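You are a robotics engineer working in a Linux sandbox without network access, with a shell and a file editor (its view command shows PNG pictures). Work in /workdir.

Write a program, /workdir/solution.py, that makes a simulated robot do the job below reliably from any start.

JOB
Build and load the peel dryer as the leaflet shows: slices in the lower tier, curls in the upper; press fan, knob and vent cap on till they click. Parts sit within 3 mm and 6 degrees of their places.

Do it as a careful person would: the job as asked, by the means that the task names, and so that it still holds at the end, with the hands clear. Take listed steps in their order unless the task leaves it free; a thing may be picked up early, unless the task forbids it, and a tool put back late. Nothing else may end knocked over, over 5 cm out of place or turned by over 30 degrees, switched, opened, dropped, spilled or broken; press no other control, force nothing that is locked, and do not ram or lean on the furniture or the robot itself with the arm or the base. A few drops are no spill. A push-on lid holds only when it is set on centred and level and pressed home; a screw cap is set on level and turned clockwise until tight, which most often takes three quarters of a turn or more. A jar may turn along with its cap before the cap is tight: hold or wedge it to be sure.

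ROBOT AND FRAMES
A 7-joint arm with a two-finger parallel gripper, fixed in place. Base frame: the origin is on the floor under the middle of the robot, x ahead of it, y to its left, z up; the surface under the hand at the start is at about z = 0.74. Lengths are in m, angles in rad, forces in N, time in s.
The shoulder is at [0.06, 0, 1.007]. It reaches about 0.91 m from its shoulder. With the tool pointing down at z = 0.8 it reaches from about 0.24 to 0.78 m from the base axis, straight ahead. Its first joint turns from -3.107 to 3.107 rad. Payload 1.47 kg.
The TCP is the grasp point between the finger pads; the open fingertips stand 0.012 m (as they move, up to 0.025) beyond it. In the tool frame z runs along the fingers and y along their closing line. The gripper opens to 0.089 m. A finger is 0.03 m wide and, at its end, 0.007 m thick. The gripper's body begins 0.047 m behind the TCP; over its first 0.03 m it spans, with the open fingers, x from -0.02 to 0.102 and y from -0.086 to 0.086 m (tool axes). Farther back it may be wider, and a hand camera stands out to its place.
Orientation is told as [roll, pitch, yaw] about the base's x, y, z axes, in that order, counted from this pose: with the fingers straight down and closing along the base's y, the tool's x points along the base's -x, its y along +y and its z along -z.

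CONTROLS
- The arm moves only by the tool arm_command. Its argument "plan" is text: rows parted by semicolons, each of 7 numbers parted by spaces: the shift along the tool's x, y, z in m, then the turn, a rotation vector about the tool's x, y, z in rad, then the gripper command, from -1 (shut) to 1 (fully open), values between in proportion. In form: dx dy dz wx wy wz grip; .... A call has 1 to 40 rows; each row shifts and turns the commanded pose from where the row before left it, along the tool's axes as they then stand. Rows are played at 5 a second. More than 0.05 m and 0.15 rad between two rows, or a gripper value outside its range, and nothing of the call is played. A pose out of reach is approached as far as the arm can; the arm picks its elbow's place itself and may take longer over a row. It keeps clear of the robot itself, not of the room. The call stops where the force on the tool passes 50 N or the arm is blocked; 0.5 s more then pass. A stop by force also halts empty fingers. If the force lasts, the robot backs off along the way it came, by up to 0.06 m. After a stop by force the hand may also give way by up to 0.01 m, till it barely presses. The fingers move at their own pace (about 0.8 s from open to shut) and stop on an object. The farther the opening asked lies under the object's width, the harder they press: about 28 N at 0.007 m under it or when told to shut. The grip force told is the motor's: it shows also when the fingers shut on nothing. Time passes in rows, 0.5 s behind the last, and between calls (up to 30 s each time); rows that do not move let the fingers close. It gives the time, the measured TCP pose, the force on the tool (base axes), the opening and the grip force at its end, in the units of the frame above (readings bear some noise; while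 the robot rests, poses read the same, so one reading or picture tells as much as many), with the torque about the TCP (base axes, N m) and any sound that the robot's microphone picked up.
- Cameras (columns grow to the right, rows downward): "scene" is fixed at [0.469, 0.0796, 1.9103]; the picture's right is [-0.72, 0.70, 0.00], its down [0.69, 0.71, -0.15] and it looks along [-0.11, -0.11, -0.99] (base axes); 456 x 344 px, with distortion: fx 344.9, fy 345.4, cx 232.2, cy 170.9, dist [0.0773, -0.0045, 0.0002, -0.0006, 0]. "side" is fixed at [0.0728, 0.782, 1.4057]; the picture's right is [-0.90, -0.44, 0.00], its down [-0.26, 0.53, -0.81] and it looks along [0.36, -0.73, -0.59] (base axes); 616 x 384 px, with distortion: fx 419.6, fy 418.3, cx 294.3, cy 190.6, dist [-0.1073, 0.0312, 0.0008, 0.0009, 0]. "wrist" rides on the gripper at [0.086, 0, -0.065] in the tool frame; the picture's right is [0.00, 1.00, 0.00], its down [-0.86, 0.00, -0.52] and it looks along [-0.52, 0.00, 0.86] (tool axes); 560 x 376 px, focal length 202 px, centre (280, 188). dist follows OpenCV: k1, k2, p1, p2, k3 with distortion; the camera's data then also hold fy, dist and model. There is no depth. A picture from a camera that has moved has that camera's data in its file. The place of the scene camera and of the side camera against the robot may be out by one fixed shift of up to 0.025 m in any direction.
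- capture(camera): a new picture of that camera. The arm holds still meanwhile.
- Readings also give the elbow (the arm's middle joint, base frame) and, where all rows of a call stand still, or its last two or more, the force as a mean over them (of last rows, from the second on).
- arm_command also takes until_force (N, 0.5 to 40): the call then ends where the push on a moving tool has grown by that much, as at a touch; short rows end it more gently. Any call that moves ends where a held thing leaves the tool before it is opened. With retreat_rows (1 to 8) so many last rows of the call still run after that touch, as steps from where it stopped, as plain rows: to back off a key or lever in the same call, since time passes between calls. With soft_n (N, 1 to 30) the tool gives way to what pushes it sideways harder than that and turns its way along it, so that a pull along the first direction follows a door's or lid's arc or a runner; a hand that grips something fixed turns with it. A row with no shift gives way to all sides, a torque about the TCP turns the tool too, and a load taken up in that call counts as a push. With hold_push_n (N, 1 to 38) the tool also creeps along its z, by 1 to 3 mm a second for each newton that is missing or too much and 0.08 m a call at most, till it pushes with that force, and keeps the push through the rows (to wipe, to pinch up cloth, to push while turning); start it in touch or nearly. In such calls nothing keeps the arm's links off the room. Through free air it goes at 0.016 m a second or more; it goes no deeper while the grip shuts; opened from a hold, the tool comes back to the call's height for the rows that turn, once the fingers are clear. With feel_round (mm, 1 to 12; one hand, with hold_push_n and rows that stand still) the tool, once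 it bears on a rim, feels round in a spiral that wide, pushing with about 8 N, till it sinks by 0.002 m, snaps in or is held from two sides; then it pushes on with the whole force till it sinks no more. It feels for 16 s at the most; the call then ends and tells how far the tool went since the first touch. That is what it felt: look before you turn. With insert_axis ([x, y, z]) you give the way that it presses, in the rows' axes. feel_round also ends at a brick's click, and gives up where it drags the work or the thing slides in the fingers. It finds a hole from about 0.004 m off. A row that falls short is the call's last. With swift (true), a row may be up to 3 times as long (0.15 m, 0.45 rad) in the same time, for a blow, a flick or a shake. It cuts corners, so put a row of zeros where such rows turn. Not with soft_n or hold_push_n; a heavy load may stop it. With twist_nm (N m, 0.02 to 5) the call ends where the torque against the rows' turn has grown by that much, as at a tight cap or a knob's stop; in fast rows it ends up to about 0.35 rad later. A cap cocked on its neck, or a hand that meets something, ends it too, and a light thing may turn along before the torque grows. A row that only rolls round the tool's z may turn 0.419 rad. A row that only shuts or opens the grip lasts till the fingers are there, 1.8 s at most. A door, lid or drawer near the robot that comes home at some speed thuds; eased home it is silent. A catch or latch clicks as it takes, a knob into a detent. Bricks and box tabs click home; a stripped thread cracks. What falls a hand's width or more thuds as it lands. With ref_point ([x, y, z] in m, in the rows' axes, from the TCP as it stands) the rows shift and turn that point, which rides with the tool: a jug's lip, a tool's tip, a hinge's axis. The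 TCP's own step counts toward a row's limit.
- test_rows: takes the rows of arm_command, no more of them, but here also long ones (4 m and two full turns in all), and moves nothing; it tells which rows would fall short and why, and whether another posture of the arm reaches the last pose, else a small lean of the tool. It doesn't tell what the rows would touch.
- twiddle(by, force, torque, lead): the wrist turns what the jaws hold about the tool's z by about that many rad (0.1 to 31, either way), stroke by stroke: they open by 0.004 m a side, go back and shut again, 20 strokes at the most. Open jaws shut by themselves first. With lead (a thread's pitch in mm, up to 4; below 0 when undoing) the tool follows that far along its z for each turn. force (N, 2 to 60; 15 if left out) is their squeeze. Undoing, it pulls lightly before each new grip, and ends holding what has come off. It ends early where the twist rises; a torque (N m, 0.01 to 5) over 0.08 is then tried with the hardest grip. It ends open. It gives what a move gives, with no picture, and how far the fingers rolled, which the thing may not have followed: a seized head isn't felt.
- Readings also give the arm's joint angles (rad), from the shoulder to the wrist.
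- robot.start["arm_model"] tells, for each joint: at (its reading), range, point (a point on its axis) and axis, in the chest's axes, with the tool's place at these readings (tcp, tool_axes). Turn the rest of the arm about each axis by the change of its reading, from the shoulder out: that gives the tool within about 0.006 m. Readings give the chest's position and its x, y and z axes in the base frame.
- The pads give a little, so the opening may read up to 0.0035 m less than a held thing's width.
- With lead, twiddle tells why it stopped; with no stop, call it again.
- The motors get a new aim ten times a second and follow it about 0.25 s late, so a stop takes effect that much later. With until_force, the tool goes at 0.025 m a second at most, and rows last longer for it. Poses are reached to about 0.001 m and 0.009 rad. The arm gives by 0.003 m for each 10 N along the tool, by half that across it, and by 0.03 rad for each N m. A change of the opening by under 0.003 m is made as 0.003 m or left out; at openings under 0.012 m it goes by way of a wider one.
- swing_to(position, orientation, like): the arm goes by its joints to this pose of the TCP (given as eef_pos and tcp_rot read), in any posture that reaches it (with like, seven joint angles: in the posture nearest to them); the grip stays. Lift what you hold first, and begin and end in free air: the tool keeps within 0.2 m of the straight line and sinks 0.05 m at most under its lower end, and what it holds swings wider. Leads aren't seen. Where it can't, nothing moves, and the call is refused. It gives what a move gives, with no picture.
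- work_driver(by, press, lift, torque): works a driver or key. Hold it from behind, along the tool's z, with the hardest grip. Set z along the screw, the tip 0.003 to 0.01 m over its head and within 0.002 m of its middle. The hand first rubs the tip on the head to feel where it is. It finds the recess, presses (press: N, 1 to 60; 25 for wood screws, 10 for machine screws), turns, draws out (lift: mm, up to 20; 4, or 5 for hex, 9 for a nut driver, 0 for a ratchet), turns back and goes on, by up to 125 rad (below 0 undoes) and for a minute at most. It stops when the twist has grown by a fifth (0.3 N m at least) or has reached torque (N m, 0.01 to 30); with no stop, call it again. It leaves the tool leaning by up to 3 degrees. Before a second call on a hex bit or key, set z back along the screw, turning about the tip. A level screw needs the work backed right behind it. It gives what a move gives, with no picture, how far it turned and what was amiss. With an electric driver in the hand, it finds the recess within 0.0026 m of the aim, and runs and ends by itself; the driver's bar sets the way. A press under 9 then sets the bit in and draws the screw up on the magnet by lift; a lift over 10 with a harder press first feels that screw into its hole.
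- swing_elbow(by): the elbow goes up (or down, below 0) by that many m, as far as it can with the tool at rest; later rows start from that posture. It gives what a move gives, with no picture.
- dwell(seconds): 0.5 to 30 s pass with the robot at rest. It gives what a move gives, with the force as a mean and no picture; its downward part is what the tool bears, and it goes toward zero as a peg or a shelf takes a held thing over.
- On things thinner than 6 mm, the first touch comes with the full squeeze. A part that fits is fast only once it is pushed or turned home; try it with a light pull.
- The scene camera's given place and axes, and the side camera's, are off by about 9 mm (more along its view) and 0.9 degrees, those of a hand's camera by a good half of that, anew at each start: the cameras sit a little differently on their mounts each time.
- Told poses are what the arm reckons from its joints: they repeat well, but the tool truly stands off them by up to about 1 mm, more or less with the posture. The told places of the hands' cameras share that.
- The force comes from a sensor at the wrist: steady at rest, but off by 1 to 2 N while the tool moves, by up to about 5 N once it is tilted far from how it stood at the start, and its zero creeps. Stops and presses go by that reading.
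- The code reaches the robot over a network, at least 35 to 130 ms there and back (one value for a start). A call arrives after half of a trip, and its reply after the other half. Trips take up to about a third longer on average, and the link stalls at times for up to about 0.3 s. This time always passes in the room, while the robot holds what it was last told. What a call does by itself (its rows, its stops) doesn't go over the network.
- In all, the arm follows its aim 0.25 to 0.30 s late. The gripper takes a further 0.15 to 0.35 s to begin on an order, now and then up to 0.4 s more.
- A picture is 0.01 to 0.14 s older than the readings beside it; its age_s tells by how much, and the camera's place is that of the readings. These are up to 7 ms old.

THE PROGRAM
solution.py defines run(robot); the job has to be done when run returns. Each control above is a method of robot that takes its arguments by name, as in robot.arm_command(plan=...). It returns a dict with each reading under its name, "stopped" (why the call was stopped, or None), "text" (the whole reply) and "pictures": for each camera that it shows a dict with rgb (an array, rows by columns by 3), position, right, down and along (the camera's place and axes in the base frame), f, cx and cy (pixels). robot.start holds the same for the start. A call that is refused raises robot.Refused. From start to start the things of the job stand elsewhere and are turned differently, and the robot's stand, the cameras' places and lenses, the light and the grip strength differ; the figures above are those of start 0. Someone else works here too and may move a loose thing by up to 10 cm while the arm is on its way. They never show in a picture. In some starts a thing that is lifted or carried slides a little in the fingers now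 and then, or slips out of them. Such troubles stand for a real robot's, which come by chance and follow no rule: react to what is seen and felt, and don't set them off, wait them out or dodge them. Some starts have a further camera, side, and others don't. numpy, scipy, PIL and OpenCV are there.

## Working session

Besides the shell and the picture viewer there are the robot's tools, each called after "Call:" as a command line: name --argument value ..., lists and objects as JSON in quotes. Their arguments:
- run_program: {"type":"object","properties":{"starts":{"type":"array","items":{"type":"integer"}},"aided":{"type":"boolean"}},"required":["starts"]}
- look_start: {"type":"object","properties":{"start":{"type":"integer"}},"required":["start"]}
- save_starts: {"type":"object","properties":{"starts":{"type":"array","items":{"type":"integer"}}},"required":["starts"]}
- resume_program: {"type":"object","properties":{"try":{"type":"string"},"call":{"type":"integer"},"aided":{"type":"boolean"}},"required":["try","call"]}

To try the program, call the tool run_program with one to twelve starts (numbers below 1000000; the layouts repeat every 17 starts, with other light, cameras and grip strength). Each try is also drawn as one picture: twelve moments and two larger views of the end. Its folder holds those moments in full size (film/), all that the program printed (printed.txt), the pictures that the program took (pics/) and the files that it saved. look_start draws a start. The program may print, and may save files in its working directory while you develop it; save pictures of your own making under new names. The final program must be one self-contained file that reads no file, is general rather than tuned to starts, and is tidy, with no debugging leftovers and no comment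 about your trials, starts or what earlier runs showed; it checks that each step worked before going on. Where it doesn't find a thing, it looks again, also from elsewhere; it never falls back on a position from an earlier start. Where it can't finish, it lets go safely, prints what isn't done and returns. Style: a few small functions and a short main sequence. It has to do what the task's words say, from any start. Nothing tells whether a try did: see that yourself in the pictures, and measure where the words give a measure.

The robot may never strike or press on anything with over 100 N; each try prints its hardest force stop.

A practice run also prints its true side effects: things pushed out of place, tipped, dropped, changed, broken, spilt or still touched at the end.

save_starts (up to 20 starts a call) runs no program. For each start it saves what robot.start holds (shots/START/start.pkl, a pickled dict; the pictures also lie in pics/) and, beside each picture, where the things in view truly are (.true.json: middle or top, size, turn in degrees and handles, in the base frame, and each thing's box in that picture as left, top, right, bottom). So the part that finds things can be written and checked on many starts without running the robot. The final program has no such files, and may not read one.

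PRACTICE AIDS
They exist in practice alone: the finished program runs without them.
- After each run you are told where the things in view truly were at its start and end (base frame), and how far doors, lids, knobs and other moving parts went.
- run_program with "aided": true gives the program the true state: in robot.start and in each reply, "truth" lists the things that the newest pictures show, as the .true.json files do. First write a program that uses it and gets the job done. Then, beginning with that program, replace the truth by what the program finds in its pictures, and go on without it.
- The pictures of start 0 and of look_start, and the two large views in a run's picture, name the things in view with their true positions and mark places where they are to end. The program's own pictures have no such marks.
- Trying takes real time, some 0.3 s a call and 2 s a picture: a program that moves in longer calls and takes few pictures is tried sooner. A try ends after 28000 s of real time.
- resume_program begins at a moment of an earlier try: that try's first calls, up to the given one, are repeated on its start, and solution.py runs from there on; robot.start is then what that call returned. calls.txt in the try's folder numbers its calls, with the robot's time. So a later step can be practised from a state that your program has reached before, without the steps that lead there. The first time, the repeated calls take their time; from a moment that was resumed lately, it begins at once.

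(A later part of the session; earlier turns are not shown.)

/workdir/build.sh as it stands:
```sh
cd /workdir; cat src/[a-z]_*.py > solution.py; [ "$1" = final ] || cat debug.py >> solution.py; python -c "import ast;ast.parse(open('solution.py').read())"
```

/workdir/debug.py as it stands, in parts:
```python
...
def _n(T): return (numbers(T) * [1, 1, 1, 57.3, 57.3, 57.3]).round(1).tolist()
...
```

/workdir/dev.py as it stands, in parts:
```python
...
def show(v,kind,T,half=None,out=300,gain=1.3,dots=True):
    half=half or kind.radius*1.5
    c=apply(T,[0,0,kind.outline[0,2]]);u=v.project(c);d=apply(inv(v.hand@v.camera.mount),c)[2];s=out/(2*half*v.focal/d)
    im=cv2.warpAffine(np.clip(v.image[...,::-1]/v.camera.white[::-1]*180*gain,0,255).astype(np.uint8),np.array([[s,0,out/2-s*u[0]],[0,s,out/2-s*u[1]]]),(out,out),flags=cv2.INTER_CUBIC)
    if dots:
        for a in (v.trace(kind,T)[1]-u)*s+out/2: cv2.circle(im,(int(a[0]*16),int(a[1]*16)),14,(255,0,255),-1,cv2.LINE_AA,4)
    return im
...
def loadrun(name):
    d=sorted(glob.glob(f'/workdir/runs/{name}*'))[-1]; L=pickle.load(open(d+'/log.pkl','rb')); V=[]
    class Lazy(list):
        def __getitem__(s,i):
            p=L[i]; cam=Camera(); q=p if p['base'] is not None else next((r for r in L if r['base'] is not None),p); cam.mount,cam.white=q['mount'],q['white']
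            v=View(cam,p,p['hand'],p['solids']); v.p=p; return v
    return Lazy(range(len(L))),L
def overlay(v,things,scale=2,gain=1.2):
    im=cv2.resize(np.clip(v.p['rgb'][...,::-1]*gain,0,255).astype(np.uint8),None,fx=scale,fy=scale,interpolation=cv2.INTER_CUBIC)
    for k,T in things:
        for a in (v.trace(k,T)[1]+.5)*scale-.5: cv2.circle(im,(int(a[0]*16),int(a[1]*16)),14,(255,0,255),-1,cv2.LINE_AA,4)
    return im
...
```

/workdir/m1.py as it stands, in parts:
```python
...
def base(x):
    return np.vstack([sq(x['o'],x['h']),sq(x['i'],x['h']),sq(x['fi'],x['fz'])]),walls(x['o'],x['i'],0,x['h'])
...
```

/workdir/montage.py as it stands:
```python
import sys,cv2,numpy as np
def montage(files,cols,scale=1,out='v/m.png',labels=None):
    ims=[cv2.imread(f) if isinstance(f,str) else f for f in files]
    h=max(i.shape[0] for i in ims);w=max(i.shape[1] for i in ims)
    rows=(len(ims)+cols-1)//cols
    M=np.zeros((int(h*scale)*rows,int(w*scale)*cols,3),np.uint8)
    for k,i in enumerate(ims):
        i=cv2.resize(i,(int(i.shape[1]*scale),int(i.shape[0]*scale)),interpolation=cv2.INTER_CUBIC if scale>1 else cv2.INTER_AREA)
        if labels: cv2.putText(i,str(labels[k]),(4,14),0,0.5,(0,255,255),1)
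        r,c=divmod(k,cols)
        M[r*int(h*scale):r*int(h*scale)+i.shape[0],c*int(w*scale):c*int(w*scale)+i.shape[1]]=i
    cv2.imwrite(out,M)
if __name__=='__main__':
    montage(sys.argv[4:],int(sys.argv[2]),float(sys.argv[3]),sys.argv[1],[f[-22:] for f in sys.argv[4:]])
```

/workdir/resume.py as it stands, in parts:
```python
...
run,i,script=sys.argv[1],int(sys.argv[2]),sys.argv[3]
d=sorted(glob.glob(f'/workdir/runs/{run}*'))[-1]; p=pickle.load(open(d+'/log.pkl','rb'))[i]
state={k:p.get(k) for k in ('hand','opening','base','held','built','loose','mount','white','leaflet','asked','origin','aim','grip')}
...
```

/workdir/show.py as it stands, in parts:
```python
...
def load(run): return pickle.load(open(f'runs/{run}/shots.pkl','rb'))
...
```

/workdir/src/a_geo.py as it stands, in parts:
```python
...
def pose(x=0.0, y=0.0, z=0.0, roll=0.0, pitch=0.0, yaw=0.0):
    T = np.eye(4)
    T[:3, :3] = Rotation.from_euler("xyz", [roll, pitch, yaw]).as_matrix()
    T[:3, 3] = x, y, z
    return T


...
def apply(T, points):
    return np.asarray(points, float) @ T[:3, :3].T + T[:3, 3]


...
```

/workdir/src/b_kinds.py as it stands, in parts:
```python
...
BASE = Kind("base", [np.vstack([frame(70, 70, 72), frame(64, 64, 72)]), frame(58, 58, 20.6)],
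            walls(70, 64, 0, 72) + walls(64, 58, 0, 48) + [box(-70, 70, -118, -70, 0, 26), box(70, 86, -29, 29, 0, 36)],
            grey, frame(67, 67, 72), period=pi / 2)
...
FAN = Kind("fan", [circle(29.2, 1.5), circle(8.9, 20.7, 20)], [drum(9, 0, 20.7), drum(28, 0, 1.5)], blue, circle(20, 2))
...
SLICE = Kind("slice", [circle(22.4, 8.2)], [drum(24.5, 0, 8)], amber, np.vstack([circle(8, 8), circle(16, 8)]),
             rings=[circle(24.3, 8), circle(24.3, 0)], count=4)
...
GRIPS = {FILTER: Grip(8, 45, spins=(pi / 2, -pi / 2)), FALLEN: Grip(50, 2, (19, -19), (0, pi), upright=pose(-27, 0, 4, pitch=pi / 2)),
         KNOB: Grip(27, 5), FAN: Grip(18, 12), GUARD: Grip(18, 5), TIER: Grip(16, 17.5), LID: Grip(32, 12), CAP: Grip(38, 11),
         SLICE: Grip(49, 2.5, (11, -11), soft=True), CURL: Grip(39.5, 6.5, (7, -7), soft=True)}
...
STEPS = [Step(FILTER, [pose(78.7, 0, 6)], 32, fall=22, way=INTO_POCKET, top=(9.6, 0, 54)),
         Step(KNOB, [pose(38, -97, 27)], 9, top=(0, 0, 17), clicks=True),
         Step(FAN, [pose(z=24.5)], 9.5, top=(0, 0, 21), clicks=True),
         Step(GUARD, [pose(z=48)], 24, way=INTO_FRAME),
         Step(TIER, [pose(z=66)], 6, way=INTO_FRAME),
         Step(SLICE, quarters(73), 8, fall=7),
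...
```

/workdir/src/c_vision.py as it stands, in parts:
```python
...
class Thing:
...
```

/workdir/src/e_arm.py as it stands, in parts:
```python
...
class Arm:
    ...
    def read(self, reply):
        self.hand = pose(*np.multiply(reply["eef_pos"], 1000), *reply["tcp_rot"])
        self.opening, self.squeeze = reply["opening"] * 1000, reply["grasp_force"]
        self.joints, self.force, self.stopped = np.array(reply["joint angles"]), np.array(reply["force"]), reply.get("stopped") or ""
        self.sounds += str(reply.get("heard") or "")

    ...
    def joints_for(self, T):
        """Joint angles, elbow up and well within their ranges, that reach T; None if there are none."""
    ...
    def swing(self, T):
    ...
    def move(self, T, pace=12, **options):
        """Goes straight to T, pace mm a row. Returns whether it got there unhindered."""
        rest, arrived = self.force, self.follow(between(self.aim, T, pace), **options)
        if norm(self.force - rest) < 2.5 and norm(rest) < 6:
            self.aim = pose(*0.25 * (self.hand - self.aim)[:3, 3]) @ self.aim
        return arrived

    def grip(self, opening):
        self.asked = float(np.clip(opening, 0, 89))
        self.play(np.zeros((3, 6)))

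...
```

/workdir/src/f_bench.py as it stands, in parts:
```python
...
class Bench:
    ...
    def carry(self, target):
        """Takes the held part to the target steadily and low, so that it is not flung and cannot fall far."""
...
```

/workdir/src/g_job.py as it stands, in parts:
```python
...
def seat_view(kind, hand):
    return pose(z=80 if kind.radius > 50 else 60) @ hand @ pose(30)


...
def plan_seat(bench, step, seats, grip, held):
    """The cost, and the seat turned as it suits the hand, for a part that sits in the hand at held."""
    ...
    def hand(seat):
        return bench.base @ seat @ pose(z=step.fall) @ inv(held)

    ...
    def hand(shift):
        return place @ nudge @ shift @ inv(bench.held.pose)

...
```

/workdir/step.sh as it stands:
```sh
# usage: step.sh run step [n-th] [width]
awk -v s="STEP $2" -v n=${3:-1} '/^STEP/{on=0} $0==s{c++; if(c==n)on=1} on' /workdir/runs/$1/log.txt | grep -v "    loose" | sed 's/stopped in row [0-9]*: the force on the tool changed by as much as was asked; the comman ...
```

```bash
cd /workdir && sed -i "s#d=sorted(glob.glob(f'/workdir/runs/{name}\*'))\[-1\]#d=sorted(glob.glob(f'/workdir/runs/{name}'))[-1]#" dev.py && sed -i "s#glob.glob(f'/workdir/runs/{run}\*')#glob.glob(f'/workdir/runs/{run}')#" resume.py && grep -n "glob.glob" dev.py resume.py | cut -c1-150; sh step.sh 021_start1 slice 1 170 | head -150
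```

```text
dev.py:2:for f in sorted(glob.glob('/workdir/src/[a-z]_*.py')): exec(compile(open(f).read(),f,'exec'))
dev.py:27:    d=sorted(glob.glob(f'/workdir/runs/{name}'))[-1]; L=pickle.load(open(d+'/log.pkl','rb')); V=[]
resume.py:4:d=sorted(glob.glob(f'/workdir/runs/{run}'))[-1]; p=pickle.load(open(d+'/log.pkl','rb'))[i]
STEP slice
  take call 220
    grip plan [-9.5,-5.5,25.3,-0.0,0.0,-150.0] part [424.0,161.6,754.5,-0.0,-0.0,0.0] cpu 5.6
    pic 40 call 222 t 429.5 [371.5,131.6,929.7,0.2,0.1,-150.0]
      grip 59 -> 59.1 0.0
    grip plan [-9.5,-5.5,25.3,0.0,0.0,-150.0] part [423.6,160.5,754.5,0.0,0.0,0.0] cpu 4.2
    pic 41 call 225 t 439.8 [413.7,154.8,824.8,0.2,0.0,-150.0]
    grip plan [-9.5,-5.5,25.3,0.0,0.0,-150.0] part [423.8,160.6,755.2,-0.0,0.0,0.0] cpu 2.8
      move (2.5,) 5N True left [-0.2,0.2,-0.2] F [0.4,-0.3,-0.4]
       stopped in row 3: the held thing left the tool; the commanded pose is now the measured one [0.4,-0.2,-0.1] [0.02,0.06,0.02]
      grip 46.7 -> 46.8 0.5
      grip 53 -> 53.2 0.1
       stopped in row 3: the held thing left the tool; the commanded pose is now the measured one [0.5,-0.3,-0.3] [0.04,0.08,0.01]
      grip 45.7 -> 55.7 0.0
      grip 53 -> 53.2 0.1
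      grip 44.7 -> 45.1 1.9
      grip 53 -> 53.2 0.1
      grip 43.7 -> 43.1 4.9
  seat_part call 235
      drift [-0.2,0.0,-0.2] [-0.25,0.01,0.26,-0.0,-0.07,0.0,0.05]
    pic 42 call 238 t 470.0 [414.6,379.5,906.0,0.1,0.2,-90.2]
    held [0.0,0.0,-0.0] [0.1,-0.7,0.0] 0.7 open 43.1 5.2 true [0.2,1.2,-0.8]
    track tier [0.6,0.7,-0.1,-0.0,0.0,-0.0] 0.78
      move (5,) 4N True left [0.4,-0.2,-0.5] F [0.5,-0.3,-0.4]
    pic 43 call 240 t 473.1 [415.5,409.9,861.7,0.1,0.2,-90.2]
    held [-0.0,0.0,-0.0] [0.0,0.2,-0.0] 0.63 open 43.1 4.0 true [0.5,0.0,-0.5]
    track tier [-0.0,0.1,0.1,-0.0,-0.0,0.0] 0.8
      move (2,) 3N True left [0.3,0.7,-0.1] F [0.3,-0.2,-0.7]
      move (0.6,) 3N True left [0.0,0.5,-0.1] F [0.4,-0.2,-0.4]
    lower 0 True [-0.4,-0.2,7.1,0.1,-0.0,-0.2]
  let_go call 242
      grip 53.5 -> 54.0 0.0
    pic 44 call 247 t 484.3 [381.0,339.8,962.9,0.1,11.4,-133.4]
    pic 45 call 249 t 485.7 [439.1,401.9,933.2,0.1,11.3,-133.3]
    track tier [-0.0,0.1,0.2,0.1,-0.0,0.0] 0.82
  inspect 1 built; awry [] loose [] true [[0.8,0.2,-1.3]]
  take call 249
    grip plan [-10.6,-2.8,25.3,-0.0,-0.0,-165.0] part [480.2,104.9,755.3,-0.0,-0.0,0.0] cpu 4.8
    pic 46 call 251 t 495.5 [422.2,90.5,931.1,-0.1,0.0,-164.9]
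      grip 59 -> 58.8 0.1
    grip plan [-10.6,-2.8,25.3,0.0,-0.0,-165.0] part [479.8,104.5,755.4,0.0,-0.0,0.0] cpu 3.3
    pic 47 call 254 t 505.0 [469.1,101.3,825.9,-0.1,-0.1,-165.0]
    grip plan [-10.6,-2.8,25.3,0.0,0.0,-165.0] part [480.3,104.0,755.7,-0.0,0.0,0.0] cpu 2.2
      move (2.5,) 5N True left [-0.3,0.5,-0.2] F [0.5,-0.2,-0.3]
      grip 46.7 -> 47.9 2.1
      grip 53 -> 52.9 0.0
      grip 45.7 -> 47.3 3.5
  seat_part call 260
      drift [-0.1,-0.1,-1.4] [-0.2,0.0,0.22,-0.0,-0.06,0.01,0.04]
    pic 48 call 263 t 526.0 [418.6,376.2,906.6,-0.1,0.1,179.9]
    held [-0.0,0.0,-0.0] [-0.1,-0.3,-0.0] 0.72 open 47.3 3.1 true [0.4,1.0,-0.7]
    track tier [-0.5,0.1,-0.2,-0.0,0.0,-0.1] 0.76
      move (5,) 4N True left [-0.6,-0.2,0.4] F [0.7,-0.1,-0.8]
    pic 49 call 265 t 529.1 [448.6,376.3,860.7,-0.1,0.1,179.9]
    held [-0.0,0.0,0.0] [-0.1,-0.1,-0.0] 0.74 open 47.3 4.1 true [0.5,1.2,-0.8]
    track tier [-0.0,0.0,-0.1,-0.0,0.1,0.1] 0.78
      move (2,) 3N True left [-0.3,0.2,-0.6] F [0.6,-0.1,-0.7]
      move (0.6,) 3N True left [-0.6,0.1,-0.2] F [0.6,-0.1,-0.8]
    lower 0 True [0.6,0.0,7.2,-0.0,-0.1,-0.1]
  let_go call 267
      grip 53.5 -> 52.9 0.0
    pic 50 call 272 t 540.2 [380.4,341.0,963.0,0.1,11.7,-133.0]
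    pic 51 call 274 t 541.8 [439.2,403.1,932.5,0.0,11.5,-133.1]
    track tier [0.3,-0.2,-0.4,0.0,-0.1,0.1] 0.82
  inspect 2 built; awry [] loose [] true [[0.6,0.7,-0.7],[0.5,0.4,-0.7]]
  take call 274
    grip plan [10.6,-2.8,25.3,-0.0,-0.0,165.0] part [536.8,47.8,755.1,-0.0,-0.0,-0.0] cpu 4.1
    pic 52 call 276 t 552.6 [499.2,59.4,930.4,-0.1,0.0,165.0]
      grip 59 -> 58.8 0.1
    grip plan [5.9,-3.9,27.4,-7.9,14.6,163.5] part [534.7,47.3,755.2,-3.6,16.2,0.8] cpu 2.7
    pic 53 call 279 t 562.2 [548.5,45.5,824.9,0.2,-0.3,165.7]
    grip plan [10.6,-2.8,25.3,0.0,0.0,165.0] part [538.6,47.8,757.4,0.0,0.0,0.8] cpu 1.6
      move (2.5,) 5N True left [-0.3,-0.1,-0.1] F [0.7,-0.5,-0.5]
       stopped in row 3: the held thing left the tool; the commanded pose is now the measured one [0.7,-0.4,-0.5] [0.05,0.12,0.01]
      grip 46.7 -> 50.4 0.0
      grip 53 -> 53.2 0.0
      grip 45.7 -> 46.8 3.2
  seat_part call 285
      drift [0.3,-0.6,0.1] [-0.43,0.01,0.44,-0.0,-0.05,0.0,0.03]
    pic 54 call 288 t 583.9 [414.5,314.4,905.5,0.1,-0.2,-89.8]
    held [-0.0,0.0,-0.0] [-0.1,-1.2,-0.0] 0.71 open 46.8 2.9 true [1.4,1.3,-2.8]
    track tier [0.2,0.0,0.3,-0.0,0.0,0.0] 0.75
      move (5,) 4N True left [0.3,0.2,0.7] F [0.7,-0.5,-0.5]
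    pic 55 call 290 t 587.0 [415.8,343.5,860.1,0.1,-0.2,-89.8]
    held [0.0,0.0,-0.0] [-0.0,0.4,-0.0] 0.83 open 46.8 3.0 true [1.5,0.6,-2.4]
    track tier [0.1,0.2,0.1,-0.0,-0.0,-0.1] 0.78
      move (2,) 3N True left [-0.8,0.3,1.0] F [0.8,-0.6,-0.6]
      move (0.6,) 3N True left [-0.4,0.4,0.3] F [0.8,-0.4,-0.5]
    lower 0 True [-0.5,-0.3,6.7,0.0,0.0,0.2]
  let_go call 292
      grip 53.5 -> 53.2 0.0
    pic 56 call 297 t 597.9 [381.0,340.8,963.0,0.1,11.6,-133.2]
    pic 57 call 299 t 599.3 [439.5,402.2,933.3,0.1,11.4,-133.1]
    track tier [-0.5,-0.1,-0.1,0.0,0.0,-0.0] 0.82
  inspect 3 built; awry [[1.6,1.1,0.0,-0.0,-0.0,-0.0]] loose [] true [[0.7,0.8,-1.0],[1.0,2.2,-1.0],[0.7,0.6,-1.0]]
  coax call 299
      grip 14 -> 14.3 0.0
      move (4,) 3N True left [-0.1,0.1,0.2] F [0.8,-0.4,-0.4]
       TOUCH [0.4,-0.5,0.2] [0.06,0.08,0.02]
      move (0.3,) 2N False left [-0.1,0.2,-3.0] F [0.4,-0.5,0.2]
      move (0.4,) {'hold_push_n': 2} True left [-0.9,-0.6,0.2] F [1.4,-0.6,2.3]
      grip 60 -> 59.9 0.1
    pic 58 call 308 t 623.2 [380.1,341.0,963.3,-0.1,11.4,-133.3]
    pic 59 call 310 t 624.8 [439.4,402.9,932.9,0.0,11.5,-133.3]
    track tier [0.4,-0.1,0.1,0.0,-0.0,0.0] 0.82
  inspect 3 built; awry [] loose [] true [[0.7,0.5,-1.2],[1.6,1.1,-0.9],[0.6,0.2,-1.2]]
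  take call 310
    grip plan [11.0,-0.0,25.3,-0.0,-0.0,-180.0] part [593.6,-9.5,754.9,-0.0,-0.0,0.0] cpu 3.2
    pic 60 call 312 t 634.4 [554.7,-8.7,930.5,0.1,0.0,180.0]
      grip 59 -> 59.9 0.0
    grip plan [6.2,1.6,27.7,5.4,16.3,-178.5] part [591.3,-8.3,755.1,5.2,16.4,-0.7] cpu 1.8
    pic 61 call 315 t 641.5 [605.7,-9.1,824.8,0.0,-0.1,179.3]
    grip plan [11.0,-0.0,25.3,0.0,0.0,180.0] part [594.9,-8.8,756.7,-0.0,0.0,-0.7] cpu 1.0
      move (2.5,) 5N True left [-0.2,0.4,-0.0] F [0.3,-0.4,-0.4]
       stopped in row 3: the held thing left the tool; the commanded pose is now the measured one [0.3,-0.4,-0.4] [0.07,0.04,0.02]
      grip 46.7 -> 45.6 0.2
      grip 53 -> 53.2 0.0
      grip 45.7 -> 47.3 3.5
  seat_part call 321
       stopped in row 16: the held thing left the tool; the commanded pose is now the measured one [0.3,-0.7,-0.5] [0.1,0.05,0.0]
   !! seat_part the part slipped out of the fingers
  recover call 322
  let_go call 322
      grip 53.5 -> 53.2 0.2
    pic 62 call 327 t 665.1 [458.8,165.5,927.0,0.1,11.5,-157.5]
    pic 63 call 329 t 667.8 [523.8,117.6,926.9,0.2,11.4,-94.5]
    pic 64 call 331 t 672.1 [471.4,245.4,926.8,-0.1,11.3,139.7]
    hunt [529.9,195.0,799.6] [('slice',[535.0,169.5,750.2,-28.3,-11.7,10.0],0.8)]
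    pic 65 call 333 t 681.5 [380.7,340.2,963.5,0.0,11.7,-133.5]
    pic 66 call 335 t 682.9 [439.8,402.1,932.8,-0.1,11.3,-133.2]
    track tier [-0.2,-0.1,-0.2,-0.1,0.0,0.0] 0.82
  inspect 3 built; awry [] loose [] true [[0.5,0.7,-0.9],[1.5,1.4,-0.7],[0.5,0.5,-0.9]]
  take call 335
    grip plan [8.5,-15.0,17.7,-5.5,-30.0,124.4] part [535.0,169.5,750.2,-28.3,-11.7,10.0] cpu 3.9
    pic 67 call 337 t 692.9 [507.7,203.5,924.0,0.2,-0.2,130.0]
      grip 59 -> 59.1 0.1
    grip plan [4.3,-15.1,20.4,-0.1,-20.8,106.0] part [533.0,170.9,749.2,-20.1,-5.5,12.4] cpu 2.2
    pic 68 call 340 t 700.5 [535.9,164.0,818.8,0.2,-0.2,117.4]
   !! take the slice has moved
  recover call 340
  let_go call 340
      grip 63.1 -> 63.3 0.1
    pic 69 call 345 t 708.5 [380.5,340.7,962.8,0.2,11.3,-133.0]
    pic 70 call 347 t 709.9 [438.9,402.4,933.1,0.1,11.2,-133.2]
    track tier [0.0,-0.1,0.6,0.0,-0.0,0.1] 0.82
  inspect 3 built; awry [[1.5,-0.5,0.1,-4.8,-12.2,-1.6]] loose [] true [[0.6,0.7,-1.6],[1.5,1.3,-1.4],[0.5,0.5,-1.6]]
  coax call 347
      grip 14 -> 13.7 0.1
      move (4,) 3N True left [-0.4,0.1,0.4] F [0.5,-0.7,-0.3]
       TOUCH [0.1,-0.6,0.3] [0.08,0.02,0.0]
```

```bash
cd /workdir && ls runs/021_start1 runs/023_start10; for r in 021_start1 021_start6 021_start10; do echo == $r; cat runs/$r/printed.txt | cut -c1-200; done; for r in 021_start6 021_start10; do echo == $r; sh step.sh $r slice 1 150 | grep -E "grip [0-9]|stopped|take|seat_part|!!|held|lower" | cut -c1-110; done
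```

```text
runs/021_start1:
calls.txt
film
film.png
log.pkl
log.txt
pics
printed.txt
solution.py

runs/023_start10:
calls.txt
film
film.png
log.pkl
log.txt
pics
printed.txt
solution.py
== 021_start1
Trying again: the part slipped out of the fingers.
Trying again: the slice has moved.
Trying again: the slice has moved.
Trying again: the slice has moved.
SKIP the slice could not be fitted
Trying again: the part slipped out of the fingers.
The dryer is built and loaded.
real 1624 cpu 342 pics 139
== 021_start6
Trying again: the slice is no longer in the fingers.
SKIP the slice could not be fitted
The dryer is built and loaded.
real 1445 cpu 257 pics 106
== 021_start10
Trying again: the fingers met something on the way to the knob.
Trying again: the fingers met something on the way to the knob.
Trying again: the fingers met something on the way to the knob.
Trying again: the fingers met something on the way to the knob.
Trying again: the fingers met something on the way to the knob.
Trying again: the fingers met something on the way to the knob.
SKIP the knob could not be fitted
Trying again: the dryer is not clearly seen.
Trying again: the dryer is not clearly seen.
Trying again: the fingers missed the slice.
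Trying again: the slice is no longer in the fingers.
Trying again: the slice has moved.
Trying again: the fingers missed the slice.
Trying again: the fingers missed the slice.
Trying again: the fingers missed the slice.
Trying again: the fingers missed the slice.
SKIP the slice could not be fitted
The dryer is built and loaded.
real 1820 cpu 435 pics 166
== 021_start6
  take call 211
      grip 59 -> 59.2 0.0
      grip 46.7 -> 46.4 19.2
       stopped in row 1: the held thing left the tool; the commanded pose is now the measured one [0.2,-0.5,0.
  seat_part call 221
   !! watch_held the slice is no longer in the fingers
   !! seat_part the slice is no longer in the fingers
      grip 53.5 -> 53.6 0.1
      grip 14 -> 13.7 0.1
      grip 60 -> 60.4 0.1
      grip 14 -> 14.4 0.0
      grip 60 -> 59.5 0.1
      grip 14 -> 14.4 0.0
      grip 60 -> 59.5 0.0
      grip 14 -> 13.9 0.0
      grip 60 -> 60.0 0.1
      grip 14 -> 13.7 0.0
      grip 60 -> 59.5 0.1
      grip 14 -> 13.9 0.1
      grip 60 -> 60.4 0.1
      grip 14 -> 13.9 0.0
      grip 60 -> 59.5 0.1
      grip 14 -> 13.9 0.0
      grip 60 -> 59.5 0.1
   !! carry_out the slice could not be fitted
== 021_start10
  take call 313
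      grip 59 -> 59.2 0.0
       stopped in row 3: the held thing left the tool; the commanded pose is now the measured one [0.2,-0.8,-0
      grip 46.7 -> 56.4 0.1
      grip 53 -> 52.8 0.1
      grip 45.7 -> 47.2 3.9
  seat_part call 324
    held [0.0,-0.0,-0.0] [-0.1,0.7,0.0] 0.76 open 47.2 3.5 true [-1.0,-1.4,-0.1]
    held [0.0,-0.0,-0.0] [-0.0,0.2,0.0] 0.75 open 47.2 3.4 true [-0.9,-1.9,-0.3]
    lower 0 True [-0.4,0.2,7.6,-0.1,-0.1,-0.2]
      grip 53.5 -> 52.8 0.0
  take call 338
      grip 59 -> 58.8 0.1
      grip 46.7 -> 43.2 0.1
      grip 53 -> 53.2 0.1
      grip 45.7 -> 45.6 0.7
      grip 53 -> 52.8 0.1
      grip 44.7 -> 45.2 1.0
      grip 53 -> 53.2 0.0
       stopped in row 3: the held thing left the tool; the commanded pose is now the measured one [0.0,-0.9,-0
      grip 43.7 -> 53.6 0.0
      grip 53 -> 53.2 0.1
      grip 42.7 -> 43.6 2.2
      grip 53 -> 53.2 0.2
   !! take the fingers missed the slice
      grip 57.2 -> 57.2 0.1
  take call 362
      grip 59 -> 57.2 0.1
       stopped in row 3: the held thing left the tool; the commanded pose is now the measured one [0.0,-0.7,0.
      grip 46.7 -> 44.4 20.5
  seat_part call 371
   !! watch_held the slice is no longer in the fingers
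   !! seat_part the slice is no longer in the fingers
      grip 53.5 -> 54.0 0.0
  take call 387
      grip 59 -> 58.8 0.1
   !! take the slice has moved
      grip 62.8 -> 62.8 0.1
  take call 399
      grip 59 -> 58.8 0.1
      grip 46.7 -> 46.8 0.0
      grip 53 -> 52.8 0.0
      grip 45.7 -> 46.0 0.1
      grip 53 -> 52.8 0.0
      grip 44.7 -> 45.2 0.5
      grip 53 -> 53.2 0.1
       stopped in row 3: the held thing left the tool; the commanded pose is now the measured one [0.1,-0.6,-0
      grip 43.7 -> 45.2 0.0
      grip 53 -> 53.2 0.0
      grip 42.7 -> 42.8 0.6
      grip 53 -> 52.8 0.1
   !! take the fingers missed the slice
      grip 56.8 -> 56.8 0.1
  take call 423
      grip 59 -> 59.6 0.1
      grip 46.7 -> 46.8 0.2
      grip 53 -> 52.8 0.1
       stopped in row 3: the held thing left the tool; the commanded pose is now the measured one [0.0,-0.7,0.
      grip 45.7 -> 47.2 1.4
      grip 53 -> 52.8 0.1
      grip 44.7 -> 45.2 0.6
      grip 53 -> 53.2 0.2
       stopped in row 3: the held thing left the tool; the commanded pose is now the measured one [0.0,-1.0,0.
      grip 43.7 -> 50.8 1.7
      grip 53 -> 53.2 0.0
      grip 42.7 -> 43.6 2.0
      grip 53 -> 53.2 0.1
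   !! take the fingers missed the slice
      grip 57.2 -> 57.2 0.1
  take call 447
      grip 59 -> 60.0 0.1
      grip 46.7 -> 47.2 0.1
      grip 53 -> 53.2 0.1
      grip 45.7 -> 46.0 0.0
      grip 53 -> 53.2 0.0
      grip 44.7 -> 45.2 0.2
      grip 53 -> 53.2 0.0
      grip 43.7 -> 44.0 0.2
      grip 53 -> 53.2 0.0
      grip 42.7 -> 43.2 0.1
      grip 53 -> 53.2 0.1
   !! take the fingers missed the slice
      grip 57.2 -> 57.2 0.1
  take call 471
      grip 59 -> 60.0 0.0
      grip 46.7 -> 47.2 0.0
      grip 53 -> 53.2 0.0
      grip 45.7 -> 46.4 0.1
      grip 53 -> 53.2 0.1
      grip 44.7 -> 45.2 2.3
      grip 53 -> 52.8 0.2
      grip 43.8 -> 44.8 1.9
      grip 53 -> 53.6 0.0
      grip 42.8 -> 44.4 3.6
  seat_part call 490
    held [2.0,-2.3,-0.0] [0.0,-0.2,1.2] 0.36 open 44.4 3.2 true [-1.0,-0.7,3.7]
    held [-0.0,-0.0,-0.0] [0.3,0.5,0.1] 0.52 open 44.4 3.5 true [-1.6,-1.0,2.5]
    lower 0 True [1.0,-0.2,7.6,-0.1,-0.2,-0.1]
      grip 53.5 -> 53.6 0.1
  take call 504
      grip 59 -> 58.8 0.1
      grip 46.7 -> 46.8 0.0
      grip 53 -> 52.8 0.0
      grip 45.7 -> 45.6 0.0
      grip 53 -> 52.8 0.0
      grip 44.7 -> 44.8 0.0
      grip 53 -> 52.8 0.1
      grip 43.7 -> 43.6 0.0
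      grip 53 -> 52.8 0.1
      grip 42.7 -> 42.8 0.1
      grip 53 -> 52.8 0.1
   !! take the fingers missed the slice
      grip 56.8 -> 56.8 0.0
   !! carry_out the slice could not be fitted
```

```bash
cd /workdir && cat > t.py <<'E'
from dev import *
V,L=loadrun('021_start1')
ims=[]
for i in (62,63,64,67,68):
    v=V[i]; T=pose(535.0,169.5,750.2,radians(-28.3),radians(-11.7),radians(10))
    ims.append(show(v,SLICE,T,half=70,out=380))
    print(i,[ (t['name'],np.round(np.multiply(t['centre'],1000),1),t.get('size')) for t in L[i]['truth'] if 'slice' in t['name'] and abs(t['centre'][1]-.17)<.05])
cv2.imwrite('v/a.png',np.vstack([np.hstack(ims[:3]),np.hstack(ims[3:]+[ims[0]*0])]))
E
python t.py; sh step.sh 021_start1 slice 1 170 | tail -62 | grep -E "plan|pic|!!|inspect"
```

```text
62 [('mandarin slice', array([534., 173., 766.]), [0.05, 0.05, 0.008])]
63 [('mandarin slice', array([534., 173., 766.]), [0.05, 0.05, 0.008])]
64 [('mandarin slice', array([534., 173., 766.]), [0.05, 0.05, 0.008])]
67 [('mandarin slice', array([534., 173., 766.]), [0.05, 0.05, 0.008])]
68 [('mandarin slice', array([534., 173., 766.]), [0.05, 0.05, 0.008])]
    pic 62 call 327 t 665.1 [458.8,165.5,927.0,0.1,11.5,-157.5]
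    pic 63 call 329 t 667.8 [523.8,117.6,926.9,0.2,11.4,-94.5]
    pic 64 call 331 t 672.1 [471.4,245.4,926.8,-0.1,11.3,139.7]
    pic 65 call 333 t 681.5 [380.7,340.2,963.5,0.0,11.7,-133.5]
    pic 66 call 335 t 682.9 [439.8,402.1,932.8,-0.1,11.3,-133.2]
  inspect 3 built; awry [] loose [] true [[0.5,0.7,-0.9],[1.5,1.4,-0.7],[0.5,0.5,-0.9]]
    grip plan [8.5,-15.0,17.7,-5.5,-30.0,124.4] part [535.0,169.5,750.2,-28.3,-11.7,10.0] cpu 3.9
    pic 67 call 337 t 692.9 [507.7,203.5,924.0,0.2,-0.2,130.0]
    grip plan [4.3,-15.1,20.4,-0.1,-20.8,106.0] part [533.0,170.9,749.2,-20.1,-5.5,12.4] cpu 2.2
    pic 68 call 340 t 700.5 [535.9,164.0,818.8,0.2,-0.2,117.4]
   !! take the slice has moved
    pic 69 call 345 t 708.5 [380.5,340.7,962.8,0.2,11.3,-133.0]
    pic 70 call 347 t 709.9 [438.9,402.4,933.1,0.1,11.2,-133.2]
  inspect 3 built; awry [[1.5,-0.5,0.1,-4.8,-12.2,-1.6]] loose [] true [[0.6,0.7,-1.6],[1.5,1.3,-1.4],[0.5,0.5,-1.6]]
    pic 71 call 356 t 734.8 [380.1,340.1,963.3,0.3,11.5,-133.2]
    pic 72 call 358 t 736.2 [439.4,403.0,933.1,0.2,11.3,-133.2]
  inspect 3 built; awry [] loose [] true [[0.5,0.4,-0.7],[1.4,1.2,-0.5],[0.6,0.2,-0.7]]
    grip plan [4.2,-17.5,15.5,-6.5,-37.1,108.9] part [531.7,172.5,745.6,-37.3,-4.9,16.5] cpu 4.6
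    pic 73 call 360 t 747.5 [508.9,211.1,918.8,0.2,-0.1,121.5]
    grip plan [5.0,-16.8,16.9,-1.3,-32.7,107.7] part [531.9,173.6,745.0,-31.8,-8.2,19.0] cpu 2.2
    pic 74 call 363 t 754.4 [535.0,168.8,813.6,-0.1,0.0,124.0]
   !! take the slice has moved
    pic 75 call 368 t 762.4 [381.1,340.1,962.9,-0.3,11.6,-133.5]
    pic 76 call 370 t 763.8 [439.0,402.3,932.1,-0.3,11.4,-133.5]
  inspect 3 built; awry [] loose [] true [[0.8,0.5,-1.2],[1.8,1.2,-0.9],[0.8,0.3,-1.2]]
    grip plan [5.1,-17.1,16.1,-2.0,-35.3,108.3] part [532.5,173.1,746.9,-34.5,-8.5,19.2] cpu 4.3
    pic 77 call 372 t 774.8 [507.6,210.0,920.7,0.1,-0.1,124.1]
    grip plan [5.1,-16.7,16.9,-0.8,-32.6,107.7] part [532.8,173.4,747.1,-31.6,-8.7,19.4] cpu 2.0
    pic 78 call 375 t 782.0 [536.3,168.9,815.8,0.3,-0.2,124.3]
   !! take the slice has moved
    pic 79 call 380 t 789.9 [380.8,340.5,963.0,0.3,11.3,-133.4]
    pic 80 call 382 t 791.3 [439.2,402.8,933.4,0.2,11.2,-133.5]
  inspect 3 built; awry [] loose [] true [[0.4,0.5,-0.9],[1.4,1.1,-0.7],[0.4,0.3,-0.9]]
   !! carry_out the slice could not be fitted
```

View /workdir/v/a.png

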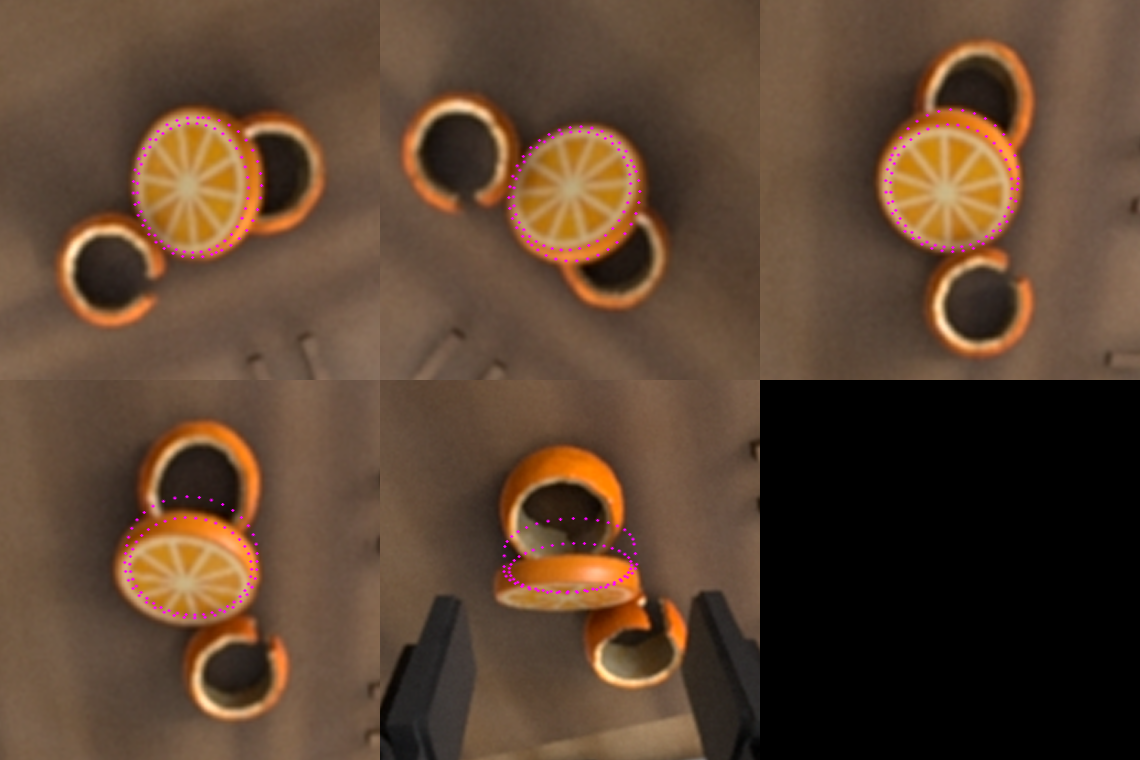

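```bash
cd /workdir && sh step.sh 021_start10 knob 1 150 | head -16; sh step.sh 021_start5 fan 1 150 | head -60
```

```text
STEP knob
  take call 70
    grip plan [-0.0,0.0,29.8,-0.0,0.0,135.0] part [512.7,-437.0,748.7,0.0,0.0,0.0] cpu 0.2
    pic 14 call 72 t 158.2 [477.5,-401.8,928.0,0.0,-0.3,135.2]
      grip 43 -> 42.8 0.1
    grip plan [-1.6,2.3,29.6,1.5,8.0,135.4] part [511.0,-435.0,748.5,6.7,4.7,2.0] cpu 0.1
    pic 15 call 75 t 163.7 [511.7,-436.2,822.6,0.1,-0.1,136.8]
    grip plan [0.0,-0.0,29.8,0.0,0.0,135.0] part [512.2,-437.1,747.7,-0.0,-0.0,2.0] cpu 0.1
       TOUCH [-0.2,-0.1,0.7] [0.06,0.0,0.01]
      move (2.5,) 5N False left [-0.4,0.1,-7.4] F [-0.2,-0.1,0.7]
   !! take the fingers met something on the way to the knob
  recover call 78
  let_go call 78
      grip 46.8 -> 46.8 0.0
    pic 16 call 83 t 176.6 [380.3,-37.3,917.1,0.1,11.5,130.2]
    pic 17 call 85 t 177.9 [435.8,-103.4,886.7,0.1,11.2,130.2]
STEP fan
  take call 108
    grip plan [-2.0,-0.5,41.2,-0.0,30.0,-165.0] part [817.0,288.9,739.9,-0.0,-0.0,-0.0] cpu 1.5
    pic 18 call 110 t 224.5 [700.0,258.9,886.3,0.2,29.9,-164.7]
      grip 34 -> 34.1 0.0
    grip plan [-2.0,-0.5,41.2,0.0,30.0,-165.0] part [817.9,288.1,739.8,0.0,-0.0,-0.0] cpu 1.2
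    pic 19 call 113 t 231.1 [794.2,282.0,819.6,0.1,29.7,-164.8]
    grip plan [-2.0,-0.5,41.2,0.0,30.0,-165.0] part [817.4,288.0,740.5,0.0,0.0,0.0] cpu 0.6
      move (2.5,) 5N True left [-0.0,-0.7,0.1] F [0.0,0.0,-0.1]
      grip 10 -> 17.9 19.4
  seat_part call 117
      drift [-4.8,4.8,-2.0] [-0.15,-0.01,0.2,0.01,0.26,-0.0,-0.2]
    pic 20 call 121 t 251.8 [351.6,337.3,845.1,0.1,29.1,-131.5]
    held [-0.0,-0.0,-0.0] [-0.1,-0.2,-0.1] 0.59 open 17.9 18.2 true [-7.5,32.2,10.5]
    track base [-21.1,-6.3,0.1,0.0,-0.1,2.2] 0.59
      drift [-0.7,-0.1,-0.4] [-0.09,-0.0,0.15,0.01,0.27,-0.01,-0.21]
    pic 21 call 124 t 257.2 [341.4,340.4,848.4,0.0,29.7,-130.7]
    held [-0.0,-0.0,-0.0] [-0.0,-0.1,-0.1] 0.64 open 17.9 18.8 true [-2.3,4.9,2.8]
    track base [18.2,5.1,-3.0,-0.1,0.1,-1.7] 0.86
      drift [-1.3,0.2,-0.7] [-0.07,-0.0,0.08,0.0,0.08,0.0,-0.06]
    pic 22 call 127 t 260.4 [370.0,323.1,856.7,0.4,30.9,-133.8]
    held [-0.0,-0.0,-0.0] [-0.0,-0.1,-0.0] 0.56 open 17.9 18.6 true [6.2,-17.3,-11.1]
    track base [10.0,0.6,3.8,0.1,-0.1,-0.4] 0.64
       stopped in row 4: the held thing left the tool; the commanded pose is now the measured one [-0.1,0.0,-0.5] [0.03,-0.02,0.0]
   !! move the part slipped out of the fingers
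   !! seat_part the part slipped out of the fingers
  recover call 128
  let_go call 128
      grip 27 -> 26.8 0.0
    pic 23 call 133 t 270.2 [319.3,281.7,935.6,0.2,11.7,-132.5]
    pic 24 call 135 t 272.7 [397.8,266.0,935.7,-0.1,11.3,-69.7]
    pic 25 call 137 t 276.9 [297.0,358.8,935.7,0.0,11.4,164.2]
    hunt [370.8,338.2,808.0] [('fan',[327.9,360.3,757.8,0.0,-0.0,0.0],0.82)]
    pic 26 call 139 t 282.2 [353.1,308.3,915.7,0.1,11.5,-133.4]
    pic 27 call 141 t 283.7 [411.6,369.7,885.4,0.1,11.4,-133.5]
    track base [-24.6,-3.3,-1.1,0.1,0.0,0.1] 0.87
  inspect 0 built; awry [] loose [([-29.8,-26.5,20.5,-0.1,0.0,-0.0],0.67)] true []
  take call 141
    grip plan [-0.0,0.0,37.0,-0.0,-0.0,0.0] part [327.9,359.7,760.5,0.0,0.0,-43.4] cpu 2.2
    pic 28 call 143 t 289.9 [363.9,324.9,947.6,-0.2,0.0,-43.4]
      grip 34 -> 33.5 0.0
    grip plan [-0.0,0.0,37.0,-0.0,-0.0,0.0] part [328.5,359.9,760.1,0.0,0.0,-43.4] cpu 0.6
    pic 29 call 146 t 295.3 [328.2,359.7,842.4,-0.3,-0.1,-43.4]
    grip plan [-0.0,0.0,37.0,-0.0,0.0,0.0] part [328.6,359.9,760.8,0.0,-0.0,-43.4] cpu 0.2
      move (2.5,) 5N True left [-0.1,0.1,-0.4] F [-0.3,-0.4,0.3]
      grip 10 -> 17.5 17.0
  seat_part call 150
      drift [-0.4,0.7,-0.2] [0.03,0.0,-0.03,-0.0,0.0,0.01,-0.0]
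    pic 30 call 153 t 309.2 [368.9,327.6,862.2,-0.3,-0.2,-88.4]
    held [0.0,-0.0,-0.0] [-0.0,0.4,-0.0] 0.59 open 17.5 17.4 true [-0.3,-0.1,-0.1]
    track base [0.5,0.0,0.2,-0.1,0.0,0.1] 0.82
      move (5,) 4N True left [0.3,-0.5,-0.6] F [0.1,-0.3,0.1]
    pic 31 call 155 t 312.0 [367.7,358.5,826.3,-0.3,-0.1,-88.4]
    held [0.0,0.0,0.0] [0.3,-0.0,-0.0] 0.47 open 17.5 17.0 true [0.4,0.2,-1.2]
    track base [-0.1,0.1,0.1,-0.0,-0.0,-0.1] 0.85
      move (2,) 3N True left [0.1,-1.0,-0.1] F [-0.2,-0.1,-0.1]
       TOUCH [-0.2,-0.2,0.5] [0.01,-0.02,0.01]
      move (0.6,) 3N False left [0.1,-0.5,-5.3] F [-0.2,-0.2,0.5]
      move (0.8,) 16N True left [-0.1,-0.1,-5.2] F [-1.9,-3.9,10.1]
    lower 0 True [-0.4,0.0,1.2,-0.0,-0.2,0.1]
```

```bash
cd /workdir && ls runs/021_start5/pics | head -30 | tr '\n' ' '; sed -n 116,132p runs/021_start5/calls.txt | cut -c1-260; cat > t.py <<'E'
from dev import *
import json
for run in ['021_start5','021_start1','021_start2','021_start3','021_start6','021_start7','021_start9','021_start10']:
    V,L=loadrun(run); js=sorted(glob.glob(f'runs/{run}/pics/*wrist*.json'))
    J=[json.load(open(j)) for j in js]
    print(run,len(J),len(L))
    if run=='021_start5': print(js[:3],J[0])
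E
python t.py
```

```text
000_scene.json 000_scene.png 000_side.json 000_side.png 000_wrist.json 000_wrist.png 002_wrist.json 002_wrist.png 005_wrist.json 005_wrist.png 007_wrist.json 007_wrist.png 009_wrist.json 009_wrist.png 012_wrist.json 012_wrist.png 014_wrist.json 014_wrist.png 017_wrist.json 017_wrist.png 019_wrist.json 019_wrist.png 022_wrist.json 022_wrist.png 024_wrist.json 024_wrist.png 027_wrist.json 027_wrist.png 031_wrist.json 031_wrist.png 116 238.2 s arm_command
117 240.0 s arm_command
118 248.9 s arm_command
119 250.7 s arm_command
120 251.8 s swing_to
121 251.8 s capture
122 255.4 s arm_command
123 257.2 s swing_to
124 257.3 s capture
125 259.5 s arm_command
126 260.4 s swing_to
127 260.5 s capture
128 263.3 s arm_command
129 265.6 s arm_command
130 267.2 s arm_command
131 268.6 s arm_command
132 270.2 s swing_to
021_start5 121 120
['runs/021_start5/pics/000_wrist.json', 'runs/021_start5/pics/002_wrist.json', 'runs/021_start5/pics/005_wrist.json'] {'position': [0.405, 0.0216, 1.0929], 'right': [0.0006, 1.0, -0.0004], 'down': [0.8559, -0.0003, 0.5172], 'along': [0.5172, -0.0007, -0.8559], 'f': 201.8, 'cx': 280.0, 'cy': 188.0, 'age_s': 0.02}
021_start1 140 139
021_start2 120 119
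021_start3 116 115
021_start6 107 106
021_start7 109 108
021_start9 135 134
021_start10 167 166
```

```bash
cd /workdir && cat > t.py <<'E'
from dev import *
import json
for run in ['021_start5','021_start1','021_start2','021_start3','021_start6','021_start7','021_start9','021_start10']:
    V,L=loadrun(run); js=sorted(glob.glob(f'runs/{run}/pics/*wrist*.json'))[1:]
    J=[json.load(open(j)) for j in js]
    D=np.array([np.multiply(j['position'],1000)-apply(p['hand'],[-86.2,0,64.5]) for j,p in zip(J,L)])
    m=np.median(D,axis=0); e=norm(D-m,axis=1)
    print(run,m.round(1),'outliers',[(i,(D[i]-m).round(1).tolist(),J[i]['age_s']) for i in np.where(e>1)[0]])
V,L=loadrun('021_start5')
ims=[]
for i in (20,21,22):
    v=V[i]; ims.append(overlay(v,[(BASE,L[19]['base']),(FAN,v.hand@L[i]['held'][1])],scale=1))
    print([(t['name'],t['centre']) for t in L[i]['truth'] if t['name'] in('fan','peel dryer base')])
cv2.imwrite('v/a.png',np.hstack(ims))
E
python t.py
```

```text
021_start5 [-0.6 -0.6 -0.1] outliers [(np.int64(11), [0.5, 0.1, -1.2], 0.047), (np.int64(20), [22.7, -24.7, 14.9], 0.015), (np.int64(21), [2.6, -3.8, 4.1], 0.017), (np.int64(22), [-9.1, 13.3, -13.1], 0.02), (np.int64(33), [0.1, 0.4, 1.0], 0.036), (np.int64(99), [0.3, 0.2, -1.0], 0.047), (np.int64(103), [-0.6, 0.1, -1.6], 0.026), (np.int64(109), [-0.0, -0.2, -1.0], 0.039)]
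021_start1 [-0.8  0.4 -0.1] outliers [(np.int64(15), [-0.3, -0.4, -1.2], 0.035), (np.int64(135), [0.4, 0.7, 0.8], 0.021)]
021_start2 [ 0.6 -0.4 -0.1] outliers [(np.int64(78), [-0.5, -0.4, -1.1], 0.035), (np.int64(102), [-0.3, -0.1, -1.9], 0.018), (np.int64(110), [0.2, -0.0, -1.1], 0.022), (np.int64(111), [-0.8, 0.7, -4.1], 0.016)]
021_start3 [ 0.3  0.6 -0. ] outliers [(np.int64(10), [-0.0, 0.3, -1.0], 0.017), (np.int64(11), [-0.5, 1.0, -1.1], 0.024), (np.int64(28), [0.1, -0.0, 1.2], 0.04), (np.int64(104), [0.2, 0.2, 1.1], 0.042)]
021_start6 [-0.8  0.3 -0.1] outliers [(np.int64(11), [0.4, 0.6, -1.1], 0.103), (np.int64(19), [-0.2, 0.2, -1.9], 0.094), (np.int64(76), [0.2, 0.9, -0.7], 0.118)]
021_start7 [-0.7  0.3 -0.1] outliers [(np.int64(11), [-0.2, 0.4, -1.2], 0.034), (np.int64(55), [-0.1, -0.2, -1.1], 0.019), (np.int64(105), [-0.3, -0.3, -1.0], 0.036)]
021_start9 [ 0.7 -0.5 -0.1] outliers [(np.int64(5), [0.0, 0.0, -1.1], 0.092), (np.int64(15), [-0.2, 0.1, -1.0], 0.093), (np.int64(123), [-0.1, -0.2, -1.6], 0.102)]
021_start10 [0.2 0.6 0.1] outliers [(np.int64(20), [0.9, -0.2, 0.9], 0.106), (np.int64(97), [0.8, -0.3, 0.5], 0.094)]
[('peel dryer base', [0.372, 0.326, 0.776]), ('fan', [0.378, 0.318, 0.827])]
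[('peel dryer base', [0.372, 0.326, 0.776]), ('fan', [0.347, 0.339, 0.821])]
[('peel dryer base', [0.372, 0.326, 0.776]), ('fan', [0.36, 0.337, 0.813])]
```

View /workdir/v/a.png

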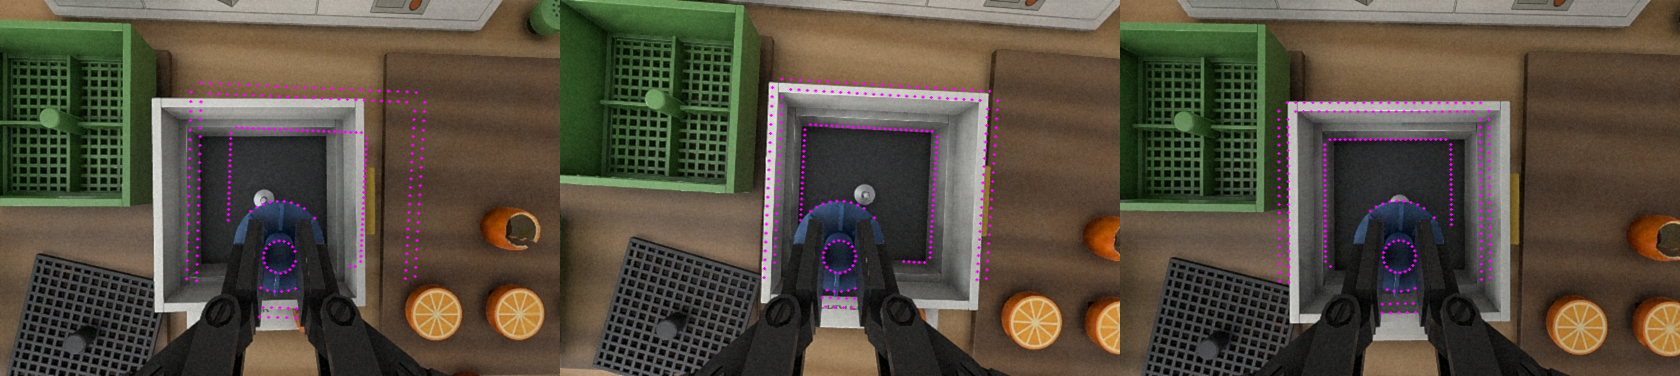

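```bash
cd /workdir && cat > x.py <<'E'
def main(b):
    arm=b.arm; step=STEPS[2]
    part=[t for t in b.loose if t.kind is FAN][0]
    part.pose=pose(817.4,288.0,740.5); hand=part.pose@pose(-2,-.5,41.2,0,radians(30),radians(-165))
    b.travel(hand@pose(z=35)); arm.move(hand,2.5); arm.grip(10); b.loose.remove(part)
    b.held,b.grip,b.origin=Thing(FAN,inv(arm.hand)@part.pose),GRIPS[FAN],arm.hand
    arm.move(pose(z=25)@arm.aim,5)
    seat=plan_seat(b,step,step.seats,b.grip,b.held.pose)[1]
    T=seat_view(FAN,b.base@seat@inv(b.held.pose))
    print('target',_n(T),arm.joints_for(T).round(2))
    travel=b.travel; b.travel=lambda T:None
    b.carry(T)
    def tell(s): print(s,arm.last['time'],(arm.hand-T)[:3,3].round(1),arm.joints.round(2))
    tell('carried')
    arm.read(arm.robot.dwell(seconds=.5)); tell('dwell')
    arm.swing(T); tell('swung')
    for k in range(4):
        arm.read(arm.robot.dwell(seconds=.5)); tell('dwell')
E
python resume.py 021_start5 19 x.py
```

```text
resume 021_start5 call 113
```

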